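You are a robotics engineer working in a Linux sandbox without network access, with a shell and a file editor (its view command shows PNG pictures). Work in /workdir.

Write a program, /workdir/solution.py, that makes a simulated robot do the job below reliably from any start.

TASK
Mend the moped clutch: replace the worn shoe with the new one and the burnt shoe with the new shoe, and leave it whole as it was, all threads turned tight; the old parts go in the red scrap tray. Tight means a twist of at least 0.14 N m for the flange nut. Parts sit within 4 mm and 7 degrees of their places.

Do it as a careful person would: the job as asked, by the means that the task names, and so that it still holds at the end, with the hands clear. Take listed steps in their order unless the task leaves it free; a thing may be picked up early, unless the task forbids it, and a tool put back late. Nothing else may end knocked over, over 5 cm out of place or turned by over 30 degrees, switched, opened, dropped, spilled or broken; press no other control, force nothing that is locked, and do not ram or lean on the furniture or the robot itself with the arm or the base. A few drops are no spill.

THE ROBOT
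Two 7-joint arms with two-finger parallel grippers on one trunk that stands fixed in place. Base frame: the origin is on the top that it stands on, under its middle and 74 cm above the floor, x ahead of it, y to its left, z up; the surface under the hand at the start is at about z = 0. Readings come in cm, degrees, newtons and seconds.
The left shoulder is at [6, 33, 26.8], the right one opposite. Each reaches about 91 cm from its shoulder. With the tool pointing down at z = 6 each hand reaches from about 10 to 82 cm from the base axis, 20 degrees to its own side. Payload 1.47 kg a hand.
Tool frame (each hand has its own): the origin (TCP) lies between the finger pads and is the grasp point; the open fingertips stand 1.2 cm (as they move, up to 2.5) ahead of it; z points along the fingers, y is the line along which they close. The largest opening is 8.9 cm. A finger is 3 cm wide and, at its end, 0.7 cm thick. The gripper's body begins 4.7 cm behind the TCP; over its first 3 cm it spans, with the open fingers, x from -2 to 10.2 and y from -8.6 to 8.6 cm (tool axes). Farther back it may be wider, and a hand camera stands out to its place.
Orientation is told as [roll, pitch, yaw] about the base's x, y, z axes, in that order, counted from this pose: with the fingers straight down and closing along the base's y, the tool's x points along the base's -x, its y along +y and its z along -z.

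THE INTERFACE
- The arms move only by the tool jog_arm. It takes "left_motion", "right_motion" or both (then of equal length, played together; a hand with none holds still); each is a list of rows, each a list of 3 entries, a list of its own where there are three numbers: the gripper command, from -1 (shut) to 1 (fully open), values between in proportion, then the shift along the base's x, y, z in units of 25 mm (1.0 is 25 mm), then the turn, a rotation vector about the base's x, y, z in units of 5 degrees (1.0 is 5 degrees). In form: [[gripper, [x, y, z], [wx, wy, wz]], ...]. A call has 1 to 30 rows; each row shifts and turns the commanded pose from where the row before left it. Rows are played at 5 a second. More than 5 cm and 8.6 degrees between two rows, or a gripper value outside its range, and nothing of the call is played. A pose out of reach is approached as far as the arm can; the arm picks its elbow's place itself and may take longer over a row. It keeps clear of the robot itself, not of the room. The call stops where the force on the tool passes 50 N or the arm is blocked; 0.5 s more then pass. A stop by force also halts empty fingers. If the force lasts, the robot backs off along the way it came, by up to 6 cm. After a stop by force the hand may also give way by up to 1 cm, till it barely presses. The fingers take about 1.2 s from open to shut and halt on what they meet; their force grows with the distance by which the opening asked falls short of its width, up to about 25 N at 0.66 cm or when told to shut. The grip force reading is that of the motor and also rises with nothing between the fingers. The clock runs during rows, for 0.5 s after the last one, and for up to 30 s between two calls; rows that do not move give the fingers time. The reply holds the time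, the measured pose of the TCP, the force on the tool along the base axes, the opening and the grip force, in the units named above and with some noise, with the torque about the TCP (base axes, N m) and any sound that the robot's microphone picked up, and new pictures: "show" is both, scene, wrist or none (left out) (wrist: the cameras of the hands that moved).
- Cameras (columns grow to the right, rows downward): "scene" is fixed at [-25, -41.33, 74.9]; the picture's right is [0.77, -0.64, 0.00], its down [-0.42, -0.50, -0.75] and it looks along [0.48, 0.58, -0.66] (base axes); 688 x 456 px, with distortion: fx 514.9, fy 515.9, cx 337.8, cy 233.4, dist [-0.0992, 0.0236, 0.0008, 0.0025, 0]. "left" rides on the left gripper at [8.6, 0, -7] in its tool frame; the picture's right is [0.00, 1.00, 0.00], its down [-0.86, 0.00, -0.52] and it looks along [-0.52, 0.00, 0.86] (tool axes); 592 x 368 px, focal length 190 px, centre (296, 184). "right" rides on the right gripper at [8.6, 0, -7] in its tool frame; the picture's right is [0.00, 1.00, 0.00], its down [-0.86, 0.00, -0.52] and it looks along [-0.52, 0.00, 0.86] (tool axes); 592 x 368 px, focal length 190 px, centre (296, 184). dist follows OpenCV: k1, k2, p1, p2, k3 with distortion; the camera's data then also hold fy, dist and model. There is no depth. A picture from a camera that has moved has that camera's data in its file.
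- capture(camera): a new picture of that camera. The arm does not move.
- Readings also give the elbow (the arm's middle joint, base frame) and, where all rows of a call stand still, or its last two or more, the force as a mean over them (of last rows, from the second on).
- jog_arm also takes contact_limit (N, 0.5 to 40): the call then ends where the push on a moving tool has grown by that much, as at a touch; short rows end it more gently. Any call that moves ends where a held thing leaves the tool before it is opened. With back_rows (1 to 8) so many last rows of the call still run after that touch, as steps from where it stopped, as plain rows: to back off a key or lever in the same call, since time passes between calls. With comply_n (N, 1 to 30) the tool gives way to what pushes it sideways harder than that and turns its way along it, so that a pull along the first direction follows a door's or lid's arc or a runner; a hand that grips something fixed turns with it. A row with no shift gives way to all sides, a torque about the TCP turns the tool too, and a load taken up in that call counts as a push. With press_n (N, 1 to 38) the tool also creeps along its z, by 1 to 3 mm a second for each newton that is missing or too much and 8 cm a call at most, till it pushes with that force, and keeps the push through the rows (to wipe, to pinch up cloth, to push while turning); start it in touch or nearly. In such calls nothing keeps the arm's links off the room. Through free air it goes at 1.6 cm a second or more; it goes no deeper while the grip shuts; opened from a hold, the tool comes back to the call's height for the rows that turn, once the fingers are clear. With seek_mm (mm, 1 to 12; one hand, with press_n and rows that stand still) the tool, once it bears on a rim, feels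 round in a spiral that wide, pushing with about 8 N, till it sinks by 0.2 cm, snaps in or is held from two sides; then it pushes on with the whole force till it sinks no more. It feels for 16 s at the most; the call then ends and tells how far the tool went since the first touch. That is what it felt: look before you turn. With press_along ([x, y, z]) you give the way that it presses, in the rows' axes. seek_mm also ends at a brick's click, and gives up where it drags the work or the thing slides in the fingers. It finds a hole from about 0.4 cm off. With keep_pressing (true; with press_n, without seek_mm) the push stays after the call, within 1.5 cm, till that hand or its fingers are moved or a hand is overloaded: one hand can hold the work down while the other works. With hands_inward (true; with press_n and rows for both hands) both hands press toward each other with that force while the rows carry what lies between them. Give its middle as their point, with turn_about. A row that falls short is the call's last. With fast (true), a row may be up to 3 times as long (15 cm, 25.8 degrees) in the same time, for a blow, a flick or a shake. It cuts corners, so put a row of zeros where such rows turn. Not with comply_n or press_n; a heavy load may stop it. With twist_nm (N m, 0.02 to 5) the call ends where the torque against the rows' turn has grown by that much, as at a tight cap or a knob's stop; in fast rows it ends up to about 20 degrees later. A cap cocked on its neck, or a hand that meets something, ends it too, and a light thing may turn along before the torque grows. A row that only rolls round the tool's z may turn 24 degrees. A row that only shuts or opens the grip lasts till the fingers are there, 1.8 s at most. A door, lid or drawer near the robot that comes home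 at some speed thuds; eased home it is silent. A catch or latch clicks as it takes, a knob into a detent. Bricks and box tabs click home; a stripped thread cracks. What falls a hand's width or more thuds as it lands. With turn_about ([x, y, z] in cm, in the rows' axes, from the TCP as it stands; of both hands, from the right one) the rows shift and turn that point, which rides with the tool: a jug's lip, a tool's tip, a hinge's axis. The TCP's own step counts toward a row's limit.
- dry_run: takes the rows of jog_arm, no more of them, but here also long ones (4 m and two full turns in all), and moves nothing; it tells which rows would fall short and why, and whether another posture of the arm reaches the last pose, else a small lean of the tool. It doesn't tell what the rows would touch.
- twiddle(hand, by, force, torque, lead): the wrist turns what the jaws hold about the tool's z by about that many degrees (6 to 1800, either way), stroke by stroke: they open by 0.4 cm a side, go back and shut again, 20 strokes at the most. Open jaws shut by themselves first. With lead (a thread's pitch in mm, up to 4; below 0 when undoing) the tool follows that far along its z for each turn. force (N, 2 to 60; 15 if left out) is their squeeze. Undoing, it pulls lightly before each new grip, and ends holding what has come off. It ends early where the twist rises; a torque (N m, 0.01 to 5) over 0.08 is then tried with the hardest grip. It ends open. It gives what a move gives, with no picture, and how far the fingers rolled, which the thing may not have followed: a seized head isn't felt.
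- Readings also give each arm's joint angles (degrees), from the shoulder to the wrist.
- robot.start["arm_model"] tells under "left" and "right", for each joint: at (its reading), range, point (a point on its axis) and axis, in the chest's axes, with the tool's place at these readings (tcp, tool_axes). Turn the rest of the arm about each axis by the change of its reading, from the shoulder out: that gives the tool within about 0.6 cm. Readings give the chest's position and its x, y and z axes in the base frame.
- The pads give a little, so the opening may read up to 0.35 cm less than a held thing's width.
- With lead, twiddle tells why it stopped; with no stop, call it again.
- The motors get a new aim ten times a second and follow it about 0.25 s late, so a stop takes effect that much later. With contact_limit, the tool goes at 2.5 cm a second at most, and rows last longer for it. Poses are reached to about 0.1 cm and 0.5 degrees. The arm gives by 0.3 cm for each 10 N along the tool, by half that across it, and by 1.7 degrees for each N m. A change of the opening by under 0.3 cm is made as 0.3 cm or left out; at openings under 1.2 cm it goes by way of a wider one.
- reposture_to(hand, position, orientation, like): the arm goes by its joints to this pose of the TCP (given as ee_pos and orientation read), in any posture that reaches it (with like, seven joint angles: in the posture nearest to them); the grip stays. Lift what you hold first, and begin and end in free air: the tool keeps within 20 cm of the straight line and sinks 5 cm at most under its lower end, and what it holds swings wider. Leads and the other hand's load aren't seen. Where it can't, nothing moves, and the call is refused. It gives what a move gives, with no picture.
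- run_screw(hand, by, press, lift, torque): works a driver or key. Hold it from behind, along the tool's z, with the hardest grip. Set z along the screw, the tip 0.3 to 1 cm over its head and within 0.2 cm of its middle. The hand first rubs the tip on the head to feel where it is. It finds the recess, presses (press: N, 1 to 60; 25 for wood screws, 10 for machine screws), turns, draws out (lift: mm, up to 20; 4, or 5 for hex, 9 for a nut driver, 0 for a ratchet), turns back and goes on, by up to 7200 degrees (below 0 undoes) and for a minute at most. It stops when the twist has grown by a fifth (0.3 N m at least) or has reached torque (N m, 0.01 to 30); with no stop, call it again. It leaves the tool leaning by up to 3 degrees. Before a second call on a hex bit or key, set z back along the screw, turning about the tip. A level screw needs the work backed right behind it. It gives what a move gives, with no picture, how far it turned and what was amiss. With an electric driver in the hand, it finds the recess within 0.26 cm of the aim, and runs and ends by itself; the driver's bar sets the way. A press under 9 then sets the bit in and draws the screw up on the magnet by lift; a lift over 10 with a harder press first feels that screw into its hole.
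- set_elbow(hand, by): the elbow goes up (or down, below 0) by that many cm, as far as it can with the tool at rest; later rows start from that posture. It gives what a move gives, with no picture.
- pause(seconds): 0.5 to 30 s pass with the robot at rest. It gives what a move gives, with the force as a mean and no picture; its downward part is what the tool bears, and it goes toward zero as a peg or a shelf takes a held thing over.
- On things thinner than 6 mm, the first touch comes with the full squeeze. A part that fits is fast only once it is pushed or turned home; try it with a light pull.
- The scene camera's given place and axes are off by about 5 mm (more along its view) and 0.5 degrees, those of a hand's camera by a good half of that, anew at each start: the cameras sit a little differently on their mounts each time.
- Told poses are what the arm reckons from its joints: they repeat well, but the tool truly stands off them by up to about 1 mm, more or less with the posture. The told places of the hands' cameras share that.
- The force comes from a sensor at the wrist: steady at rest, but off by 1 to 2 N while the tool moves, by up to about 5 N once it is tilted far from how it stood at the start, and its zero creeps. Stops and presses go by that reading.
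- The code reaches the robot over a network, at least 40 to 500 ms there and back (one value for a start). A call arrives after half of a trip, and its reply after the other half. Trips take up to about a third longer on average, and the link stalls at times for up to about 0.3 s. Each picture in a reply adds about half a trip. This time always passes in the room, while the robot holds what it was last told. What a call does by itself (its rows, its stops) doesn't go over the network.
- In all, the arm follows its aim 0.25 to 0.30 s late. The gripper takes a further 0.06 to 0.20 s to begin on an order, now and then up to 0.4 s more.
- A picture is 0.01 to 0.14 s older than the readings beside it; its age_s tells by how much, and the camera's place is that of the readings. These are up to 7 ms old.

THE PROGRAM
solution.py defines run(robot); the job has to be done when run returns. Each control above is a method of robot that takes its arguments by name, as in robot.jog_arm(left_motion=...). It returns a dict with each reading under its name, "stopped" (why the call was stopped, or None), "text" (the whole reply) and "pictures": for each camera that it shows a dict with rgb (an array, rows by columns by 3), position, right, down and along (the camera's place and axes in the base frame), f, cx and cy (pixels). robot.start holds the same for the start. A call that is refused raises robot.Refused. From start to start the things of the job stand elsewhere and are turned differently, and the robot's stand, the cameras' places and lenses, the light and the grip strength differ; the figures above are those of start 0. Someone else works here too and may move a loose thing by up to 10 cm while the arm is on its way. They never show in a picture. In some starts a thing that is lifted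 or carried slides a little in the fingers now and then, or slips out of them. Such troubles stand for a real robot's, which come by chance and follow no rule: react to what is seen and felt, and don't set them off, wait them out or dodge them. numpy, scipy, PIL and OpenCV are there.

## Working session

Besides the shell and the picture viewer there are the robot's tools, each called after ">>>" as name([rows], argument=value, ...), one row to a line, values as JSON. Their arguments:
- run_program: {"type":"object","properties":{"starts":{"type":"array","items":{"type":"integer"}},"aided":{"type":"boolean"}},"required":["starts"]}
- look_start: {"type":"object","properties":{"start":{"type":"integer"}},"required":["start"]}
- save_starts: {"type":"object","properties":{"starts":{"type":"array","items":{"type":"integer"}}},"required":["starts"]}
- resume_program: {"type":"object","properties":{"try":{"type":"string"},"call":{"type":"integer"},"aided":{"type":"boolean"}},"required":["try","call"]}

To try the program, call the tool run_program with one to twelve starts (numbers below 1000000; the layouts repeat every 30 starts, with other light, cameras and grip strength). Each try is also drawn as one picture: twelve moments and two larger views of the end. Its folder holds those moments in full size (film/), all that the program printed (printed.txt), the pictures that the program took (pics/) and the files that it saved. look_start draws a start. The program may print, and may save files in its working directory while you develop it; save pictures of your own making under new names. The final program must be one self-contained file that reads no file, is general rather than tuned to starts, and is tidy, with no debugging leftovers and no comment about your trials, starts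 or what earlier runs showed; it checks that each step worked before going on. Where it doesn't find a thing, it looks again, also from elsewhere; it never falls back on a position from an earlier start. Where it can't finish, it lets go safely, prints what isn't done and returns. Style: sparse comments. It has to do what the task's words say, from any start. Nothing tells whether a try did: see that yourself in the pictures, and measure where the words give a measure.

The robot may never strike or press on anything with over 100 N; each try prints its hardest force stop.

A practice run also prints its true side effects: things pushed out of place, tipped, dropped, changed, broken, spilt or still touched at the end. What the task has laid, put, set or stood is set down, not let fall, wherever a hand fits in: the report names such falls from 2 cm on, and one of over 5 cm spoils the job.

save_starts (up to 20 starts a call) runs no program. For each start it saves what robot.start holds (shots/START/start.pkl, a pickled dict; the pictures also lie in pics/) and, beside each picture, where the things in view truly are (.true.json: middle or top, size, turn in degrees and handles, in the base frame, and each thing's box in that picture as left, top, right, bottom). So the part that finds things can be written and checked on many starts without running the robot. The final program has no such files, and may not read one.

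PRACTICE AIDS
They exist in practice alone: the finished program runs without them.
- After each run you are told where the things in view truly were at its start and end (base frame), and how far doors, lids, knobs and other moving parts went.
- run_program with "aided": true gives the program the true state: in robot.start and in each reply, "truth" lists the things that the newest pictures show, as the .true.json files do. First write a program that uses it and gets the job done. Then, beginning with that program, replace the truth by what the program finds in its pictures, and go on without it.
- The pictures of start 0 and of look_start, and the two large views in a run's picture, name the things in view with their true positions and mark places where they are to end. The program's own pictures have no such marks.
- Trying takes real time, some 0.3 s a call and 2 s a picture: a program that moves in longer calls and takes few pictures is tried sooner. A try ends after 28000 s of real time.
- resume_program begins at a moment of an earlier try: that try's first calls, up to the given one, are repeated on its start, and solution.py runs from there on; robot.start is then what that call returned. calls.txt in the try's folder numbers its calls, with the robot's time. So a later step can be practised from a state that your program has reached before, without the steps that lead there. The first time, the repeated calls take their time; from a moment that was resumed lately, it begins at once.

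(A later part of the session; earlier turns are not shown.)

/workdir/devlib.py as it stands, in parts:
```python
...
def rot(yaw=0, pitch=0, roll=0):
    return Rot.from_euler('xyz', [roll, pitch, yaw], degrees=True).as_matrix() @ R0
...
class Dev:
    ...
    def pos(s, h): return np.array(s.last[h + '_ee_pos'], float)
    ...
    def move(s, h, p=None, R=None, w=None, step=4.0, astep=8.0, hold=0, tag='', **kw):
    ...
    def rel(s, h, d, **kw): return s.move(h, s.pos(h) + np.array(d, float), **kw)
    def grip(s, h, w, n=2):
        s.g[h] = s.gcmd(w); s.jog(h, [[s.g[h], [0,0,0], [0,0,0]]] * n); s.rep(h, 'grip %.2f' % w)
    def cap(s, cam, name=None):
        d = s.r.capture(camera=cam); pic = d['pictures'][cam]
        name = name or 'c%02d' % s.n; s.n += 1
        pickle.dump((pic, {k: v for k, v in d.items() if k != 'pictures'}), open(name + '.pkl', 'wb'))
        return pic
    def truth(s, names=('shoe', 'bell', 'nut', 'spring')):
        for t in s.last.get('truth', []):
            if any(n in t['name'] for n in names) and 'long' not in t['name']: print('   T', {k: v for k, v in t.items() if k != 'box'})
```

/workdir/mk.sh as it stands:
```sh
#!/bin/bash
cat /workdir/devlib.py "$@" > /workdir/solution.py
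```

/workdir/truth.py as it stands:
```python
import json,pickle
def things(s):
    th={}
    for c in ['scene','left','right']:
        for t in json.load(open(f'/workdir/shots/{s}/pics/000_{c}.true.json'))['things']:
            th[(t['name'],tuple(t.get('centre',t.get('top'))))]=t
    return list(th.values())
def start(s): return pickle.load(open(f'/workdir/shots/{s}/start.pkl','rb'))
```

>>> resume_program(try="runs/006_start1", call=36, aided=true)

```text
start 1: the program ran to its end; ended at 289 s after 34 calls; force stops 0; side effects: none; picture: runs/007_start1/film.png
truly, at the start (base frame, cm): new shoe middle [38.5, 12.4, 1.4], turned 123.0 degrees; new shoe middle [11.7, 16.3, 1.4], turned 147.0 degrees; blue shoe spring middle [29.7, 5.7, 5.9], turned 175.0 degrees; blue shoe spring middle [29.3, 0.3, 5.9], turned 175.0 degrees; clutch bell middle [29.5, 3.0, 6.1], turned -90.0 degrees; flange nut middle [29.5, 3.0, 9.3], turned -90.0 degrees; worn shoe middle [31.4, 2.8, 4.9], turned -90.0 degrees; burnt shoe middle [27.6, 3.2, 4.9], turned 90.0 degrees; red scrap tray top [30.5, -16.5, 0.4], turned -90.0 degrees; clutch leaflet middle [56.0, 11.1, 13.3], turned -92.0 degrees; red plug cap middle [41.4, 43.8, 3.4], turned -90.0 degrees; long head nut middle [36.0, 40.6, 2.1], turned -90.0 degrees; thick washer middle [30.8, 40.6, 2.1], turned -90.0 degrees; long head nut middle [36.0, 45.0, 2.1], turned -90.0 degrees; red scrap tray middle [30.5, -16.5, 1.3], turned -90.0 degrees; thick washer middle [30.8, 45.0, 2.1], turned -90.0 degrees
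truly, at the end (base frame, cm): new shoe middle [38.5, 12.4, 1.4], turned 123.0 degrees; new shoe middle [11.7, 16.3, 1.4], turned 147.0 degrees; blue shoe spring middle [29.7, 5.7, 5.9], turned 175.0 degrees; blue shoe spring middle [29.3, 0.3, 5.9], turned 175.0 degrees; clutch bell middle [34.1, 27.0, 2.5], turned -90.0 degrees; flange nut middle [24.0, 24.0, 0.7], turned 30.0 degrees; worn shoe middle [31.4, 2.8, 4.9], turned -90.0 degrees; burnt shoe middle [27.6, 3.2, 4.9], turned 90.0 degrees; red scrap tray top [30.5, -16.5, 0.4], turned -90.0 degrees; red scrap tray middle [30.5, -16.5, 1.3], turned -90.0 degrees; clutch leaflet middle [56.0, 11.1, 13.3], turned -92.0 degrees; thick washer middle [30.8, 40.6, 2.1], turned -90.0 degrees; hollow dowel middle [25.6, 40.6, 1.6], turned -90.0 degrees; long head nut middle [36.0, 40.6, 2.1], turned -90.0 degrees; thick washer middle [30.8, 45.0, 2.1], turned -90.0 degrees; hollow dowel middle [25.6, 45.0, 1.6], turned -90.0 degrees
0.1, 0.01, 0.0] w 3.11 gf 28.0 stop stopped in row 10 (left hand): the force on the tool changed by as much as was asked; the commanded pose now lies on the row's line, as far along as the tool got
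grip 5.00 t 273.3 p [34.05, 27.0, 6.01] o [-0.3, 0.3, -60.1] F [0.3, -0.6, -0.3] M [0.08, 0.03, 0.0] w 4.96 gf 0.0 stop None
   T {'name': 'clutch bell', 'centre': [34.1, 27.0, 2.5], 'size': [11.3, 11.2, 5.0], 'yaw': -90.0, 'tilt': 0, 'foot_top_z': [0.0, 5.0]}
move  t 274.8 p [33.95, 27.06, 16.01] o [-0.2, 0.3, -60.1] F [0.2, -0.5, -0.5] M [0.08, 0.04, -0.02] w 4.96 gf 0.1 stop None
move  t 277.2 p [30.03, 5.32, 15.04] o [0.0, -0.2, -6.0] F [0.3, -0.4, -0.3] M [0.05, 0.05, 0.0] w 8.88 gf 0.0 stop None
move  t 278.7 p [30.02, 5.32, 15.09] o [-0.1, -0.3, -6.1] F [0.3, -0.6, -0.4] M [0.09, 0.04, -0.01] w 8.88 gf 0.0 stop None
move  t 280.8 p [34.99, 2.97, 10.97] o [0.2, 31.2, 0.2] F [0.7, 0.1, 0.4] M [-0.02, 0.04, 0.01] w 8.88 gf 0.1 stop None
move  t 282.4 p [37.52, 3.09, 4.93] o [0.1, 31.3, 0.0] F [0.7, 0.5, -0.1] M [-0.05, 0.07, 0.03] w 8.88 gf 0.1 stop None
move  t 284.2 p [36.12, 3.02, 8.86] o [-0.3, 13.8, 0.1] F [0.4, -0.5, -0.1] M [0.07, 0.06, -0.02] w 8.88 gf 0.1 stop None
move  t 287.5 p [29.47, 2.98, 10.99] o [0.2, 0.0, -90.2] F [0.1, -0.7, -0.4] M [0.1, 0.01, -0.01] w 8.88 gf 0.1 stop None
move  t 288.5 p [29.54, 3.02, 8.99] o [0.2, 0.1, -90.1] F [0.2, -0.7, -0.1] M [0.1, 0.03, 0.0] w 8.88 gf 0.1 stop None
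   T {'name': 'new shoe', 'centre': [38.5, 12.4, 1.4], 'size': [9.4, 6.2, 2.8], 'yaw': 123.0, 'tilt': 0, 'foot_top_z': [0.0, 2.8]}
   T {'name': 'new shoe', 'centre': [11.7, 16.3, 1.4], 'size': [9.4, 6.2, 2.8], 'yaw': 147.0, 'tilt': 0, 'foot_top_z': [0.0, 2.8]}
   T {'name': 'blue shoe spring', 'centre': [29.7, 5.7, 5.9], 'size': [6.1, 1.1, 1.0], 'yaw': 175.0, 'tilt': 0, 'foot_top_z': [5.4, 6.4]}
   T {'name': 'blue shoe spring', 'centre': [29.3, 0.3, 5.9], 'size': [6.1, 1.1, 1.0], 'yaw': 175.0, 'tilt': 0, 'foot_top_z': [5.4, 6.4]}
   T {'name': 'clutch bell', 'centre': [34.1, 27.0, 2.5], 'size': [11.3, 11.2, 5.0], 'yaw': -90.0, 'tilt': 0, 'foot_top_z': [0.0, 5.0]}
   T {'name': 'flange nut', 'centre': [24.0, 24.0, 0.7], 'size': [2.2, 2.1, 1.3], 'yaw': 30.0, 'tilt': 0, 'foot_top_z': [0.0, 1.3]}
   T {'name': 'worn shoe', 'centre': [31.4, 2.8, 4.9], 'size': [9.4, 6.2, 2.8], 'yaw': -90.0, 'tilt': 0, 'foot_top_z': [3.5, 6.3]}
   T {'name': 'burnt shoe', 'centre': [27.6, 3.2, 4.9], 'size': [9.4, 6.2, 2.8], 'yaw': 90.0, 'tilt': 0, 'foot_top_z': [3.5, 6.3]}
```

```bash
cd /workdir; cut -c1-260 runs/007_start1/printed.txt | head -30; python3 mont.py runs/007_start1/{in0,in2,in3,in4}.pkl -s 3.5 --crop 166 50 426 290 -c 2
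```

```text
move  t 239.4 p [24.02, 24.03, 15.64] o [0.1, -0.1, -59.6] F [-0.2, -0.5, -0.9] M [0.08, -0.03, 0.0] w 1.68 gf 28.3 stop None
move  t 241.4 p [23.95, 24.0, 3.79] o [0.0, 0.0, -59.8] F [-0.3, -0.7, -0.3] M [0.1, -0.05, 0.0] w 1.68 gf 27.4 stop None
move  t 244.1 p [24.03, 23.95, 2.75] o [0.1, 0.0, -59.7] F [0.0, -0.7, -0.3] M [0.1, 0.0, -0.01] w 1.68 gf 27.4 stop stopped in row 9 (left hand): the force on the tool changed by as much as was asked; the commanded pose now lies on the row's line, as far alon
grip 4.00 t 245.8 p [24.03, 23.95, 2.75] o [0.1, 0.0, -59.7] F [0.2, -0.6, -0.2] M [0.09, 0.02, 0.0] w 4.03 gf 0.0 stop None
   T {'name': 'flange nut', 'centre': [24.0, 24.0, 0.7], 'size': [2.2, 2.1, 1.3], 'yaw': 30.0, 'tilt': 0, 'foot_top_z': [0.0, 1.3]}
move  t 247.6 p [24.06, 23.99, 14.83] o [0.3, -0.2, -59.7] F [0.1, -0.5, -0.1] M [0.09, -0.01, -0.01] w 4.03 gf 0.1 stop None
move  t 250.4 p [29.5, 2.95, 14.92] o [-0.3, 0.3, -60.1] F [0.1, -0.7, -0.3] M [0.1, 0.01, -0.01] w 5.04 gf 0.0 stop None
move  t 252.8 p [29.49, 2.97, 10.54] o [-0.3, 0.3, -60.2] F [0.2, -0.6, -0.4] M [0.09, 0.03, -0.01] w 5.04 gf 0.0 stop None
move  t 256.1 p [29.48, 2.96, 9.3] o [-0.3, 0.3, -60.1] F [-0.3, -0.6, 0.8] M [0.13, -0.02, 0.01] w 5.04 gf 0.1 stop stopped in row 10 (left hand): the force on the tool changed by as much as was asked; the commanded pose now lies on the row's line, as far alo
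move  t 257.2 p [29.5, 2.99, 9.61] o [-0.3, 0.3, -60.1] F [0.2, -0.7, -0.2] M [0.09, 0.03, -0.01] w 5.04 gf 0.2 stop None
grip 0.00 t 259.2 p [29.51, 2.99, 9.6] o [-0.3, 0.3, -60.2] F [0.7, -0.6, -0.1] M [0.11, 0.05, 0.0] w 3.11 gf 27.4 stop None
move  t 261.2 p [29.48, 3.02, 10.46] o [-0.3, 0.3, -60.1] F [0.8, -1.1, -4.3] M [0.06, 0.0, -0.01] w 3.11 gf 28.1 stop None
move  t 263.5 p [29.5, 3.01, 17.59] o [-0.3, 0.3, -60.2] F [0.5, -0.6, -4.3] M [0.09, 0.06, -0.01] w 3.11 gf 27.8 stop None
   T {'name': 'clutch bell', 'centre': [29.5, 3.0, 14.1], 'size': [11.3, 11.2, 5.0], 'yaw': -90.0, 'tilt': 0, 'foot_top_z': [11.6, 16.6]}
move  t 267.4 p [34.03, 27.08, 17.59] o [-0.3, 0.3, -60.1] F [0.2, -0.5, -4.6] M [0.08, 0.02, -0.02] w 3.11 gf 28.5 stop None
move  t 268.8 p [34.03, 27.04, 7.17] o [-0.3, 0.3, -60.1] F [0.2, -0.7, -4.2] M [0.1, 0.01, -0.01] w 3.11 gf 28.2 stop None
move  t 271.7 p [34.04, 27.0, 6.02] o [-0.3, 0.3, -60.1] F [0.0, -0.6, -3.0] M [0.1, 0.01, 0.0] w 3.11 gf 28.0 stop stopped in row 10 (left hand): the force on the tool changed by as much as was asked; the commanded pose now lies on the row's line, as far alon
grip 5.00 t 273.3 p [34.05, 27.0, 6.01] o [-0.3, 0.3, -60.1] F [0.3, -0.6, -0.3] M [0.08, 0.03, 0.0] w 4.96 gf 0.0 stop None
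   T {'name': 'clutch bell', 'centre': [34.1, 27.0, 2.5], 'size': [11.3, 11.2, 5.0], 'yaw': -90.0, 'tilt': 0, 'foot_top_z': [0.0, 5.0]}
move  t 274.8 p [33.95, 27.06, 16.01] o [-0.2, 0.3, -60.1] F [0.2, -0.5, -0.5] M [0.08, 0.04, -0.02] w 4.96 gf 0.1 stop None
move  t 277.2 p [30.03, 5.32, 15.04] o [0.0, -0.2, -6.0] F [0.3, -0.4, -0.3] M [0.05, 0.05, 0.0] w 8.88 gf 0.0 stop None
move  t 278.7 p [30.02, 5.32, 15.09] o [-0.1, -0.3, -6.1] F [0.3, -0.6, -0.4] M [0.09, 0.04, -0.01] w 8.88 gf 0.0 stop None
move  t 280.8 p [34.99, 2.97, 10.97] o [0.2, 31.2, 0.2] F [0.7, 0.1, 0.4] M [-0.02, 0.04, 0.01] w 8.88 gf 0.1 stop None
move  t 282.4 p [37.52, 3.09, 4.93] o [0.1, 31.3, 0.0] F [0.7, 0.5, -0.1] M [-0.05, 0.07, 0.03] w 8.88 gf 0.1 stop None
move  t 284.2 p [36.12, 3.02, 8.86] o [-0.3, 13.8, 0.1] F [0.4, -0.5, -0.1] M [0.07, 0.06, -0.02] w 8.88 gf 0.1 stop None
move  t 287.5 p [29.47, 2.98, 10.99] o [0.2, 0.0, -90.2] F [0.1, -0.7, -0.4] M [0.1, 0.01, -0.01] w 8.88 gf 0.1 stop None
move  t 288.5 p [29.54, 3.02, 8.99] o [0.2, 0.1, -90.1] F [0.2, -0.7, -0.1] M [0.1, 0.03, 0.0] w 8.88 gf 0.1 stop None
   T {'name': 'new shoe', 'centre': [38.5, 12.4, 1.4], 'size': [9.4, 6.2, 2.8], 'yaw': 123.0, 'tilt': 0, 'foot_top_z': [0.0, 2.8]}
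   T {'name': 'new shoe', 'centre': [11.7, 16.3, 1.4], 'size': [9.4, 6.2, 2.8], 'yaw': 147.0, 'tilt': 0, 'foot_top_z': [0.0, 2.8]}
   T {'name': 'blue shoe spring', 'centre': [29.7, 5.7, 5.9], 'size': [6.1, 1.1, 1.0], 'yaw': 175.0, 'tilt': 0, 'foot_top_z': [5.4, 6.4]}
```

View /workdir/v/m.png

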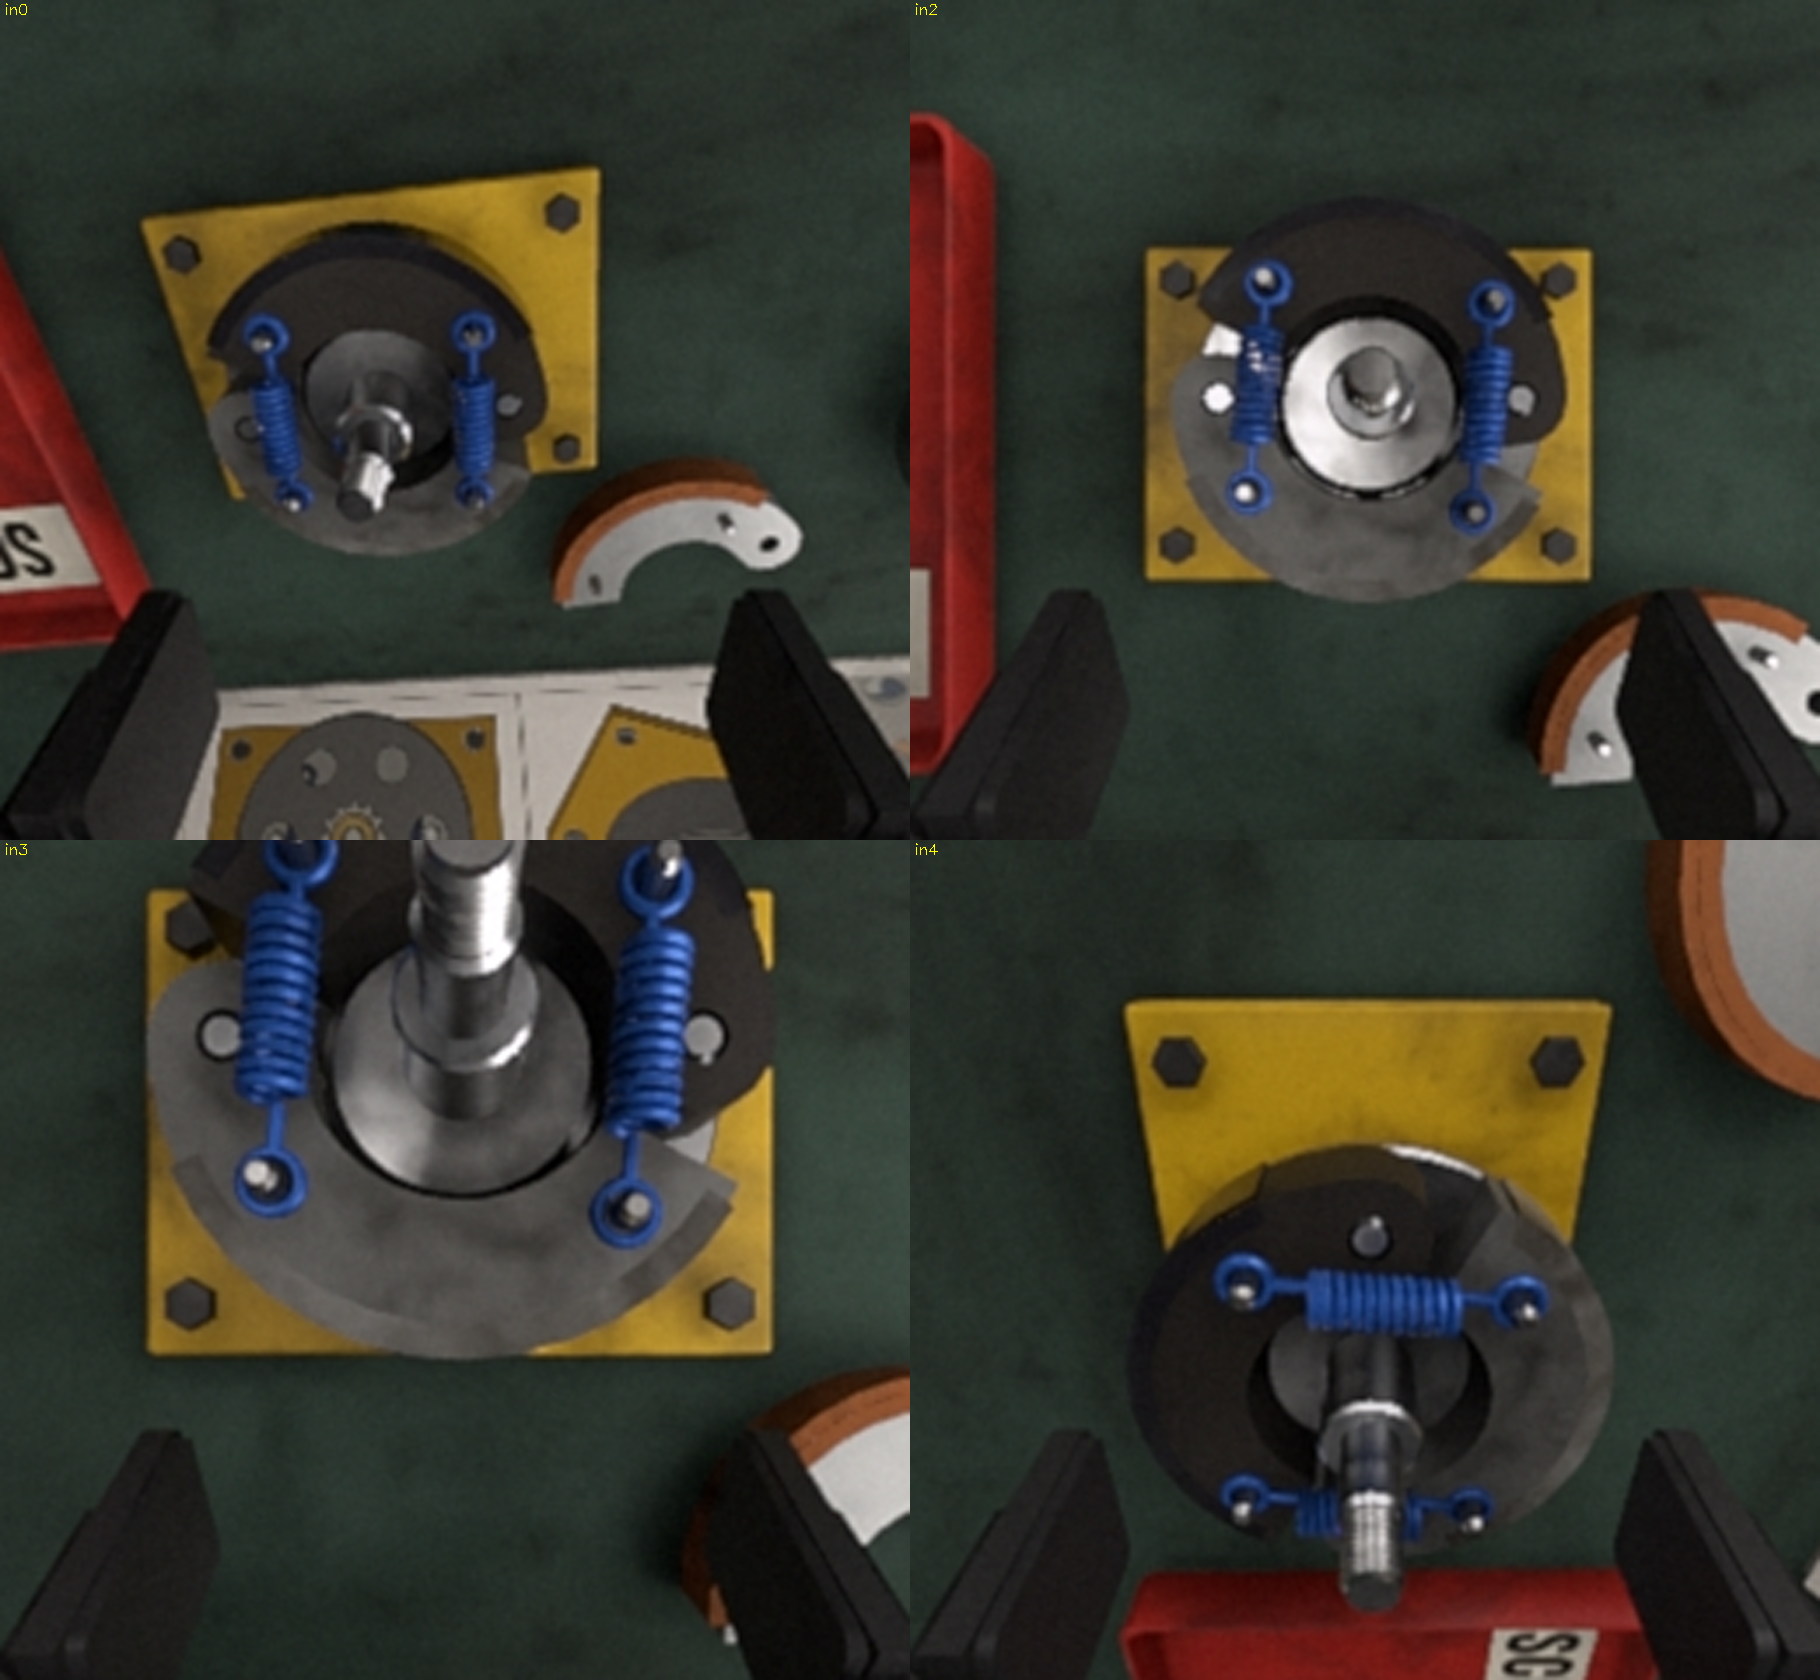

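```bash
cd /workdir; tail -3 runs/007_start1/calls.txt; python3 -c "
from truth import *
for s in range(0,30,3):
    p=start(s)['pictures']
    print(s,{c:{k:v for k,v in p[c].items() if k in('f','fy','cx','cy','dist')} for c in ['left','right']})
"
cat > e5.py <<'E'

def run(robot):
    D = Dev(robot)
    h = 'left'
    D.move(h, [29.5, 3, 14], rot(-90))
    D.move(h, [25, 3, 14], rot(-90), w=0)
    for tip in [9.3, 8.8, 8.3, 7.8, 7.3, 6.8, 6.3, 5.7]:
        D.move(h, [26.8, 3, tip + 2.45], rot(-90), hold=1)
        D.move(h, [28.8, 3, tip + 2.45], step=0.1, contact_limit=2)
        print('PROBE tip', tip, 'dist', 29.5 - D.pos(h)[0], D.last[h+'_wrist_force'], D.last[h+'_moment'])
        D.move(h, [26.8, 3, tip + 2.45], rot(-90))
    D.move(h, [26.8, 3, 14])
    D.move(h, [29.5, 3, 14])
    D.move(h, [29.5, 3, 11], step=0.1, contact_limit=2)
    print('PROBE top', D.pos(h))
    D.move(h, [25.8, 3, 14])
    D.move(h, [25.8, 3, 9])
    D.move(h, [25.8, 3, 7], step=0.1, contact_limit=2)
    print('PROBE shoe top', D.pos(h))
    D.rel(h, [0, 0, 5])
E
./mk.sh e5.py
```

```text
68 287.5 s jog_arm
69 288.5 s jog_arm
70 288.9 s capture
0 {'left': {'f': 189.6, 'cx': 296.0, 'cy': 184.0}, 'right': {'f': 189.6, 'cx': 296.0, 'cy': 184.0}}
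3 {'left': {'f': 189.6, 'cx': 296.0, 'cy': 184.0}, 'right': {'f': 189.6, 'cx': 296.0, 'cy': 184.0}}
6 {'left': {'f': 189.6, 'cx': 296.0, 'cy': 184.0}, 'right': {'f': 189.6, 'cx': 296.0, 'cy': 184.0}}
9 {'left': {'f': 189.6, 'cx': 296.0, 'cy': 184.0}, 'right': {'f': 189.6, 'cx': 296.0, 'cy': 184.0}}
12 {'left': {'f': 189.6, 'cx': 296.0, 'cy': 184.0}, 'right': {'f': 189.6, 'cx': 296.0, 'cy': 184.0}}
15 {'left': {'f': 189.6, 'cx': 296.0, 'cy': 184.0}, 'right': {'f': 189.6, 'cx': 296.0, 'cy': 184.0}}
18 {'left': {'f': 189.6, 'cx': 296.0, 'cy': 184.0}, 'right': {'f': 189.6, 'cx': 296.0, 'cy': 184.0}}
21 {'left': {'f': 189.6, 'cx': 296.0, 'cy': 184.0}, 'right': {'f': 189.6, 'cx': 296.0, 'cy': 184.0}}
24 {'left': {'f': 189.6, 'cx': 296.0, 'cy': 184.0}, 'right': {'f': 189.6, 'cx': 296.0, 'cy': 184.0}}
27 {'left': {'f': 189.6, 'cx': 296.0, 'cy': 184.0}, 'right': {'f': 189.6, 'cx': 296.0, 'cy': 184.0}}
```

>>> resume_program(try="runs/007_start1", call=70, aided=true)

```text
start 1: the program ran to its end; ended at 349 s after 33 calls; force stops 0; side effects: none; picture: runs/008_start1/film.png
truly, at the start (base frame, cm): new shoe middle [38.5, 12.4, 1.4], turned 123.0 degrees; new shoe middle [11.7, 16.3, 1.4], turned 147.0 degrees; blue shoe spring middle [29.7, 5.7, 5.9], turned 175.0 degrees; blue shoe spring middle [29.3, 0.3, 5.9], turned 175.0 degrees; clutch bell middle [29.5, 3.0, 6.1], turned -90.0 degrees; flange nut middle [29.5, 3.0, 9.3], turned -90.0 degrees; worn shoe middle [31.4, 2.8, 4.9], turned -90.0 degrees; burnt shoe middle [27.6, 3.2, 4.9], turned 90.0 degrees; red scrap tray top [30.5, -16.5, 0.4], turned -90.0 degrees; clutch leaflet middle [56.0, 11.1, 13.3], turned -92.0 degrees; red plug cap middle [41.4, 43.8, 3.4], turned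 -90.0 degrees; long head nut middle [36.0, 40.6, 2.1], turned -90.0 degrees; thick washer middle [30.8, 40.6, 2.1], turned -90.0 degrees; long head nut middle [36.0, 45.0, 2.1], turned -90.0 degrees; red scrap tray middle [30.5, -16.5, 1.3], turned -90.0 degrees; thick washer middle [30.8, 45.0, 2.1], turned -90.0 degrees
truly, at the end (base frame, cm): new shoe middle [38.5, 12.4, 1.4], turned 123.0 degrees; new shoe middle [11.7, 16.3, 1.4], turned 147.0 degrees; blue shoe spring middle [29.7, 5.7, 5.9], turned 175.0 degrees; blue shoe spring middle [29.3, 0.3, 5.9], turned 175.0 degrees; clutch bell middle [34.1, 27.0, 2.5], turned -90.0 degrees; flange nut middle [24.0, 24.0, 0.7], turned 30.0 degrees; worn shoe middle [31.4, 2.8, 4.9], turned -90.0 degrees; burnt shoe middle [27.6, 3.2, 4.9], turned 90.0 degrees; red scrap tray top [30.5, -16.5, 0.4], turned -90.0 degrees; red scrap tray middle [30.5, -16.5, 1.3], turned -90.0 degrees; clutch leaflet middle [56.0, 11.1, 13.3], turned -92.0 degrees; hollow dowel middle [25.6, 40.6, 1.6], turned -90.0 degrees; thick washer middle [30.8, 40.6, 2.1], turned -90.0 degrees; long head nut middle [36.0, 40.6, 2.1], turned -90.0 degrees; hollow dowel middle [25.6, 45.0, 1.6], turned -90.0 degrees; thick washer middle [30.8, 45.0, 2.1], turned -90.0 degrees
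.21] o [0.1, 0.2, -90.1] F [0.2, -0.8, -0.5] M [0.12, 0.02, 0.0] w 0.0 gf 23.0 stop None
move  t 326.2 p [26.75, 3.02, 8.81] o [0.1, 0.2, -90.1] F [0.1, -1.0, -0.4] M [0.15, 0.0, 0.0] w 0.0 gf 22.9 stop None
move  t 329.2 p [27.61, 2.99, 8.76] o [0.1, 0.2, -90.1] F [0.0, -0.6, -0.4] M [0.08, 0.0, 0.0] w 0.0 gf 23.1 stop stopped in row 11 (left hand): the force on the tool changed by as much as was asked; the commanded pose now lies on the row's line, as far along as the tool got
PROBE tip 6.3 dist 1.8900000000000006 [0.0, -0.6, -0.4] [0.08, 0.0, 0.0]
move  t 330.3 p [26.83, 3.08, 8.73] o [0.2, -0.5, -90.1] F [0.4, -0.7, -0.5] M [0.1, 0.04, 0.0] w 0.0 gf 22.9 stop None
move  t 331.5 p [26.73, 2.93, 8.21] o [-0.2, -0.2, -89.6] F [0.2, -0.7, -0.4] M [0.1, 0.01, 0.0] w 0.0 gf 22.7 stop None
move  t 333.6 p [27.23, 2.95, 8.18] o [-0.2, -0.2, -89.6] F [-0.1, -0.8, -0.5] M [0.08, 0.02, 0.0] w 0.0 gf 22.7 stop stopped in row 7 (left hand): the force on the tool changed by as much as was asked; the commanded pose now lies on the row's line, as far along as the tool got
PROBE tip 5.7 dist 2.2699999999999996 [-0.1, -0.8, -0.5] [0.08, 0.02, 0.0]
move  t 334.6 p [26.82, 3.04, 8.15] o [0.2, 0.2, -90.1] F [0.3, -0.7, -0.6] M [0.1, 0.04, -0.01] w 0.0 gf 22.4 stop None
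move  t 336.0 p [26.72, 2.95, 13.98] o [0.2, 0.1, -90.1] F [0.1, -0.8, -0.7] M [0.11, 0.0, 0.0] w 0.0 gf 22.9 stop None
move  t 337.1 p [29.58, 3.03, 13.96] o [0.0, 0.2, -90.1] F [0.1, -0.5, -0.7] M [0.07, 0.0, 0.01] w 0.0 gf 22.4 stop None
move  t 341.6 p [29.51, 2.98, 12.36] o [0.1, 0.2, -90.1] F [-0.1, -0.2, 0.3] M [0.08, 0.02, 0.0] w 0.0 gf 23.3 stop stopped in row 19 (left hand): the force on the tool changed by as much as was asked; the commanded pose now lies on the row's line, as far along as the tool got
PROBE top [29.51  2.98 12.36]
move  t 342.9 p [25.86, 3.11, 14.0] o [0.2, 0.1, -90.1] F [0.3, -0.6, -0.7] M [0.09, 0.04, 0.0] w 0.0 gf 22.7 stop None
move  t 344.1 p [25.79, 2.96, 8.94] o [0.0, 0.2, -90.1] F [-0.1, -0.8, -0.5] M [0.11, -0.01, 0.0] w 0.0 gf 23.1 stop None
move  t 347.6 p [25.81, 2.92, 7.83] o [0.1, 0.2, -90.1] F [0.0, -0.6, -0.1] M [0.11, -0.01, 0.0] w 0.0 gf 21.5 stop stopped in row 13 (left hand): the force on the tool changed by as much as was asked; the commanded pose now lies on the row's line, as far along as the tool got
PROBE shoe top [25.81  2.92  7.83]
move  t 348.8 p [25.76, 2.91, 12.83] o [0.2, 0.1, -90.1] F [-0.1, -0.6, -0.6] M [0.09, -0.02, 0.0] w 0.0 gf 22.9 stop None
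```

```bash
cd /workdir; grep PROBE $(ls -d runs/* | tail -1)/printed.txt
```

```text
PROBE tip 9.3 dist 1.120000000000001 [-0.3, -0.8, -0.3] [0.12, 0.02, 0.0]
PROBE tip 8.8 dist 1.7899999999999991 [-0.2, -0.7, -0.3] [0.1, 0.01, 0.0]
PROBE tip 8.3 dist 1.7899999999999991 [-0.3, -1.0, -0.2] [0.11, 0.02, 0.0]
PROBE tip 7.8 dist 1.7600000000000016 [-0.1, -0.8, -0.3] [0.1, 0.01, 0.0]
PROBE tip 7.3 dist 1.8999999999999986 [-0.2, -0.8, -0.4] [0.1, -0.01, 0.0]
PROBE tip 6.8 dist 1.9100000000000001 [-0.2, -0.8, -0.5] [0.1, 0.01, -0.01]
PROBE tip 6.3 dist 1.8900000000000006 [0.0, -0.6, -0.4] [0.08, 0.0, 0.0]
PROBE tip 5.7 dist 2.2699999999999996 [-0.1, -0.8, -0.5] [0.08, 0.02, 0.0]
PROBE top [29.51  2.98 12.36]
PROBE shoe top [25.81  2.92  7.83]
```

```bash
cd /workdir; cat > e6.py <<'E'

def run(robot):
    D = Dev(robot)
    h = 'left'
    D.move(h, [29.7, 5.7, 14], rot(265), w=7.2, hold=3)
    D.move(h, [29.7, 5.7, 9], rot(265))
    D.move(h, [29.7, 5.7, 7.65], rot(265), step=0.2, contact_limit=3); D.cap(h, 's0')
    D.grip(h, 5.9, 3); D.cap(h, 's1'); D.truth(['spring'])
    D.grip(h, 5.3, 3); D.cap(h, 's2'); D.truth(['spring'])
    for k in range(5):
        D.rel(h, [0, 0, 0.25], step=0.1)
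    D.cap(h, 's3'); D.truth(['spring', 'worn', 'burnt'])
    D.rel(h, [0, 0, 6]); D.cap(h, 's4'); D.truth(['spring'])
    D.move(h, [22, 17, 14], rot(265))
    D.move(h, [22, 17, 3.5])
    D.move(h, [22, 17, 1.5], step=0.1, contact_limit=2);  D.cap(h, 's5')
    D.grip(h, 7.2, 3); D.cap(h, 's6'); D.truth(['spring'])
    D.rel(h, [0, 0, 10])
E
./mk.sh e6.py
```

```text
(no output)
```

>>> resume_program(try="runs/007_start1", call=70, aided=true)

```text
start 1: the program ran to its end; ended at 321 s after 23 calls; force stops 0; side effects: none; picture: runs/009_start1/film.png
truly, at the start (base frame, cm): new shoe middle [38.5, 12.4, 1.4], turned 123.0 degrees; new shoe middle [11.7, 16.3, 1.4], turned 147.0 degrees; blue shoe spring middle [29.7, 5.7, 5.9], turned 175.0 degrees; blue shoe spring middle [29.3, 0.3, 5.9], turned 175.0 degrees; clutch bell middle [29.5, 3.0, 6.1], turned -90.0 degrees; flange nut middle [29.5, 3.0, 9.3], turned -90.0 degrees; worn shoe middle [31.4, 2.8, 4.9], turned -90.0 degrees; burnt shoe middle [27.6, 3.2, 4.9], turned 90.0 degrees; red scrap tray top [30.5, -16.5, 0.4], turned -90.0 degrees; clutch leaflet middle [56.0, 11.1, 13.3], turned -92.0 degrees; red plug cap middle [41.4, 43.8, 3.4], turned -90.0 degrees; long head nut middle [36.0, 40.6, 2.1], turned -90.0 degrees; thick washer middle [30.8, 40.6, 2.1], turned -90.0 degrees; long head nut middle [36.0, 45.0, 2.1], turned -90.0 degrees; red scrap tray middle [30.5, -16.5, 1.3], turned -90.0 degrees; thick washer middle [30.8, 45.0, 2.1], turned -90.0 degrees
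truly, at the end (base frame, cm): new shoe middle [38.5, 12.4, 1.4], turned 123.0 degrees; new shoe middle [11.7, 16.3, 1.4], turned 147.0 degrees; blue shoe spring middle [29.7, 5.7, 5.9], turned 176.0 degrees; blue shoe spring middle [29.3, 0.3, 5.9], turned 176.0 degrees; clutch bell middle [34.1, 27.0, 2.5], turned -90.0 degrees; flange nut middle [24.0, 24.0, 0.7], turned 30.0 degrees; worn shoe middle [31.4, 2.9, 4.9], turned -88.0 degrees; burnt shoe middle [27.6, 3.2, 4.9], turned 91.0 degrees; red scrap tray top [30.5, -16.5, 0.4], turned -90.0 degrees; hollow dowel middle [25.6, 40.6, 1.6], turned -90.0 degrees; thick washer middle [30.8, 40.6, 2.1], turned -90.0 degrees; long head nut middle [36.0, 40.6, 2.1], turned -90.0 degrees; hollow dowel middle [25.6, 45.0, 1.6], turned -90.0 degrees; thick washer middle [30.8, 45.0, 2.1], turned -90.0 degrees; red scrap tray middle [30.5, -16.5, 1.3], turned -90.0 degrees; long head nut middle [36.0, 45.0, 2.1], turned -90.0 degrees
 w 5.32 gf 1.4 stop None
move  t 302.1 p [29.7, 5.75, 8.12] o [-0.2, -0.4, -94.7] F [0.0, -0.8, -1.2] M [0.13, 0.05, -0.01] w 5.32 gf 1.2 stop None
move  t 303.6 p [29.7, 5.76, 8.36] o [-0.2, -0.4, -94.7] F [0.1, -0.9, -0.6] M [0.14, 0.0, -0.01] w 5.29 gf 0.1 stop None
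move  t 305.0 p [29.79, 5.7, 8.68] o [-0.2, -0.4, -94.7] F [0.2, -0.9, -0.4] M [0.13, 0.02, -0.01] w 5.29 gf 0.2 stop None
move  t 306.4 p [29.77, 5.71, 8.87] o [-0.2, -0.4, -94.7] F [0.2, -0.9, -0.5] M [0.12, 0.03, -0.01] w 5.29 gf 0.1 stop None
   T {'name': 'blue shoe spring', 'centre': [29.7, 5.7, 5.9], 'size': [6.1, 1.1, 1.0], 'yaw': 176.0, 'tilt': 0, 'foot_top_z': [5.4, 6.4]}
   T {'name': 'blue shoe spring', 'centre': [29.3, 0.3, 5.9], 'size': [6.1, 1.1, 1.0], 'yaw': 176.0, 'tilt': 0, 'foot_top_z': [5.4, 6.4]}
   T {'name': 'worn shoe', 'centre': [31.4, 2.9, 4.9], 'size': [9.4, 6.2, 2.8], 'yaw': -88.0, 'tilt': 0, 'foot_top_z': [3.5, 6.3]}
   T {'name': 'burnt shoe', 'centre': [27.6, 3.2, 4.9], 'size': [9.4, 6.2, 2.8], 'yaw': 91.0, 'tilt': 0, 'foot_top_z': [3.5, 6.3]}
move  t 308.3 p [29.77, 5.75, 14.89] o [-0.1, -0.4, -94.7] F [0.1, -0.8, -0.7] M [0.11, 0.01, 0.0] w 5.29 gf 0.0 stop None
   T {'name': 'blue shoe spring', 'centre': [29.7, 5.7, 5.9], 'size': [6.1, 1.1, 1.0], 'yaw': 176.0, 'tilt': 0, 'foot_top_z': [5.4, 6.4]}
   T {'name': 'blue shoe spring', 'centre': [29.3, 0.3, 5.9], 'size': [6.1, 1.1, 1.0], 'yaw': 176.0, 'tilt': 0, 'foot_top_z': [5.4, 6.4]}
move  t 310.5 p [21.94, 16.91, 13.97] o [0.2, -0.1, -95.3] F [0.4, -0.7, -0.3] M [0.12, 0.05, 0.0] w 5.29 gf 0.0 stop None
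move  t 312.5 p [22.0, 17.09, 3.52] o [-0.2, 0.2, -95.2] F [0.1, -0.5, -0.5] M [0.08, 0.01, 0.0] w 5.29 gf 0.1 stop None
move  t 316.2 p [22.05, 17.0, 2.25] o [0.0, 0.1, -95.2] F [-0.2, -1.0, 0.1] M [0.1, -0.02, -0.01] w 5.29 gf 0.1 stop stopped in row 15 (left hand): the force on the tool changed by as much as was asked; the commanded pose now lies on the row's line, as far along as the tool got
grip 7.20 t 318.5 p [22.05, 17.01, 2.25] o [0.0, 0.1, -95.2] F [0.1, -0.8, -0.6] M [0.12, 0.01, -0.01] w 7.2 gf 0.0 stop None
   T {'name': 'blue shoe spring', 'centre': [29.7, 5.7, 5.9], 'size': [6.1, 1.1, 1.0], 'yaw': 176.0, 'tilt': 0, 'foot_top_z': [5.4, 6.4]}
   T {'name': 'blue shoe spring', 'centre': [29.3, 0.3, 5.9], 'size': [6.1, 1.1, 1.0], 'yaw': 176.0, 'tilt': 0, 'foot_top_z': [5.4, 6.4]}
move  t 320.4 p [22.0, 17.09, 12.24] o [0.0, 0.1, -95.1] F [0.3, -0.7, -0.7] M [0.1, 0.02, -0.02] w 7.2 gf 0.1 stop None
```

```bash
cd /workdir; L=$(ls -d runs/* | tail -1); cut -c1-200 $L/printed.txt | head -24;  python3 mont.py $L/s{0,2,3,4,5,6}.pkl -s 2.6 --crop 176 100 416 300 -c 3
```

```text
move  t 290.9 p [29.73, 5.67, 14.03] o [-0.1, 0.2, -94.7] F [0.1, -0.9, -0.4] M [0.14, 0.01, -0.01] w 7.17 gf 0.0 stop None
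move  t 292.1 p [29.63, 5.73, 8.99] o [0.0, 0.0, -95.2] F [0.3, -0.7, -0.2] M [0.09, 0.03, 0.0] w 7.17 gf 0.1 stop None
move  t 294.3 p [29.72, 5.79, 7.72] o [-0.2, -0.4, -94.7] F [0.3, -0.5, -0.1] M [0.08, 0.04, 0.0] w 7.17 gf 0.0 stop None
grip 5.90 t 296.6 p [29.7, 5.76, 7.73] o [0.1, 0.0, -94.7] F [0.3, -0.8, 0.1] M [0.1, 0.03, -0.01] w 5.88 gf 0.1 stop None
   T {'name': 'blue shoe spring', 'centre': [29.7, 5.7, 5.9], 'size': [6.1, 1.1, 1.0], 'yaw': 175.0, 'tilt': 0, 'foot_top_z': [5.4, 6.4]}
   T {'name': 'blue shoe spring', 'centre': [29.3, 0.3, 5.9], 'size': [6.1, 1.1, 1.0], 'yaw': 175.0, 'tilt': 0, 'foot_top_z': [5.4, 6.4]}
grip 5.30 t 298.6 p [29.75, 5.75, 7.85] o [-0.1, -0.4, -94.7] F [-1.9, -0.2, 4.3] M [0.11, -0.02, -0.01] w 5.4 gf 2.7 stop None
   T {'name': 'blue shoe spring', 'centre': [29.7, 5.7, 5.9], 'size': [6.1, 1.1, 1.0], 'yaw': 175.0, 'tilt': 0, 'foot_top_z': [5.4, 6.4]}
   T {'name': 'blue shoe spring', 'centre': [29.3, 0.3, 5.9], 'size': [6.1, 1.1, 1.0], 'yaw': 175.0, 'tilt': 0, 'foot_top_z': [5.4, 6.4]}
move  t 300.6 p [29.7, 5.76, 7.91] o [-0.2, -0.4, -94.7] F [0.1, -1.2, -1.6] M [0.14, 0.02, 0.0] w 5.32 gf 1.4 stop None
move  t 302.1 p [29.7, 5.75, 8.12] o [-0.2, -0.4, -94.7] F [0.0, -0.8, -1.2] M [0.13, 0.05, -0.01] w 5.32 gf 1.2 stop None
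move  t 303.6 p [29.7, 5.76, 8.36] o [-0.2, -0.4, -94.7] F [0.1, -0.9, -0.6] M [0.14, 0.0, -0.01] w 5.29 gf 0.1 stop None
move  t 305.0 p [29.79, 5.7, 8.68] o [-0.2, -0.4, -94.7] F [0.2, -0.9, -0.4] M [0.13, 0.02, -0.01] w 5.29 gf 0.2 stop None
move  t 306.4 p [29.77, 5.71, 8.87] o [-0.2, -0.4, -94.7] F [0.2, -0.9, -0.5] M [0.12, 0.03, -0.01] w 5.29 gf 0.1 stop None
   T {'name': 'blue shoe spring', 'centre': [29.7, 5.7, 5.9], 'size': [6.1, 1.1, 1.0], 'yaw': 176.0, 'tilt': 0, 'foot_top_z': [5.4, 6.4]}
   T {'name': 'blue shoe spring', 'centre': [29.3, 0.3, 5.9], 'size': [6.1, 1.1, 1.0], 'yaw': 176.0, 'tilt': 0, 'foot_top_z': [5.4, 6.4]}
   T {'name': 'worn shoe', 'centre': [31.4, 2.9, 4.9], 'size': [9.4, 6.2, 2.8], 'yaw': -88.0, 'tilt': 0, 'foot_top_z': [3.5, 6.3]}
   T {'name': 'burnt shoe', 'centre': [27.6, 3.2, 4.9], 'size': [9.4, 6.2, 2.8], 'yaw': 91.0, 'tilt': 0, 'foot_top_z': [3.5, 6.3]}
move  t 308.3 p [29.77, 5.75, 14.89] o [-0.1, -0.4, -94.7] F [0.1, -0.8, -0.7] M [0.11, 0.01, 0.0] w 5.29 gf 0.0 stop None
   T {'name': 'blue shoe spring', 'centre': [29.7, 5.7, 5.9], 'size': [6.1, 1.1, 1.0], 'yaw': 176.0, 'tilt': 0, 'foot_top_z': [5.4, 6.4]}
   T {'name': 'blue shoe spring', 'centre': [29.3, 0.3, 5.9], 'size': [6.1, 1.1, 1.0], 'yaw': 176.0, 'tilt': 0, 'foot_top_z': [5.4, 6.4]}
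move  t 310.5 p [21.94, 16.91, 13.97] o [0.2, -0.1, -95.3] F [0.4, -0.7, -0.3] M [0.12, 0.05, 0.0] w 5.29 gf 0.0 stop None
move  t 312.5 p [22.0, 17.09, 3.52] o [-0.2, 0.2, -95.2] F [0.1, -0.5, -0.5] M [0.08, 0.01, 0.0] w 5.29 gf 0.1 stop None
move  t 316.2 p [22.05, 17.0, 2.25] o [0.0, 0.1, -95.2] F [-0.2, -1.0, 0.1] M [0.1, -0.02, -0.01] w 5.29 gf 0.1 stop stopped in row 15 (left hand): the force on the tool changed by as much as was aske
```

View /workdir/v/m.png

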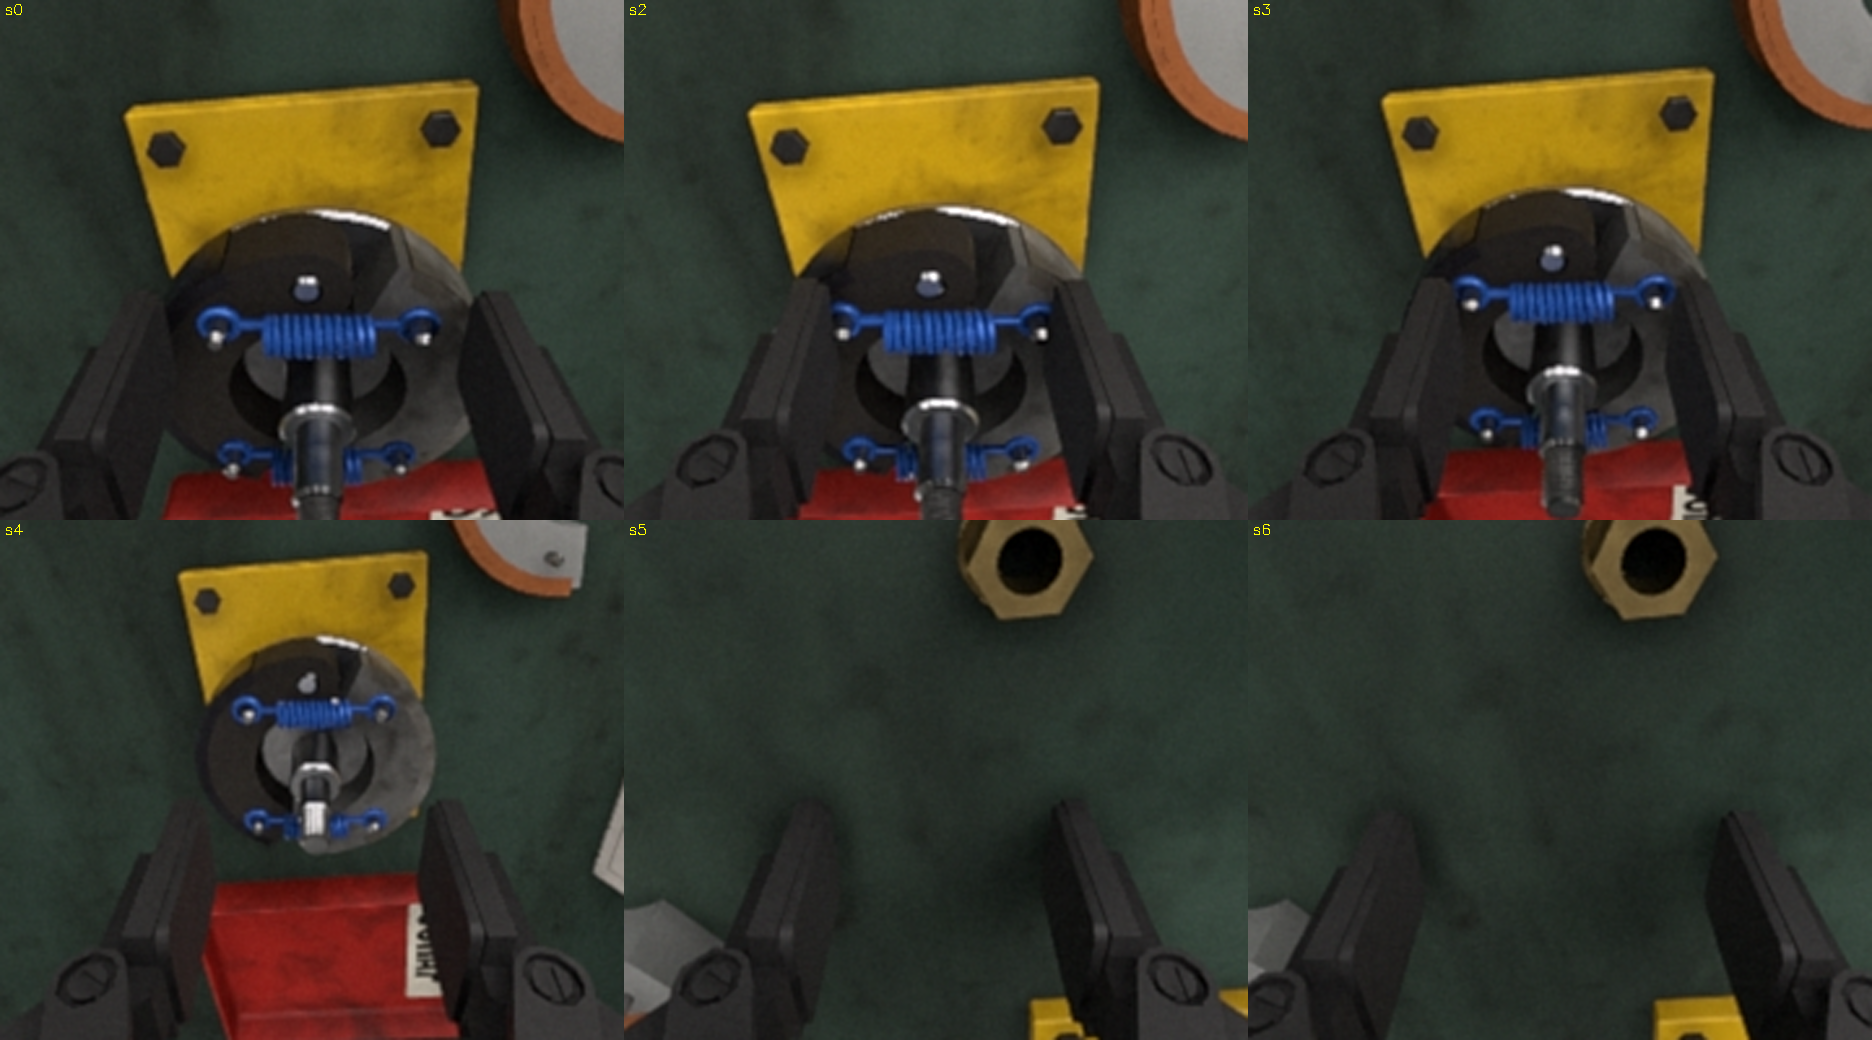

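```bash
cd /workdir; cat > e7.py <<'E'

def run(robot):
    D = Dev(robot)
    h = 'left'
    D.move(h, [29.5, 3, 15], rot(270))
    for name, c, yaw, put in [('a', (29.7, 5.7), 175, (22, 17)), ('b', (29.3, 0.3), 175, (22, 13))]:
        a = np.array([np.cos(np.radians(yaw)), np.sin(np.radians(yaw))])
        p = np.array(c) + 1.6 * a
        D.move(h, [*p, 14], rot(yaw), w=1.7, hold=3)
        D.move(h, [*p, 12], rot(yaw), hold=2)
        D.move(h, [*p, 8.2], rot(yaw), step=0.3, contact_limit=3, hold=2); D.cap(h, name + '0')
        D.grip(h, 0, 3); D.cap(h, name + '1'); D.truth(['spring'])
        for k in range(4):
            D.rel(h, [0, 0, 0.3], step=0.1)
        D.cap(h, name + '2'); D.truth(['spring', 'worn', 'burnt'])
        D.rel(h, [0, 0, 5]); D.cap(h, name + '3'); D.truth(['spring'])
        D.move(h, [*put, 14])
        D.move(h, [*put, 3.5])
        D.move(h, [*put, 1.5], step=0.1, contact_limit=2);  D.cap(h, name + '4')
        D.grip(h, 2.5, 3); D.cap(h, name + '5'); D.truth(['spring'])
        D.rel(h, [0, 0, 12])
    D.move(h, [29.5, 3, 14], rot(175), w=8.9); D.cap(h, 'bare')
E
./mk.sh e7.py
```

```text
(no output)
```

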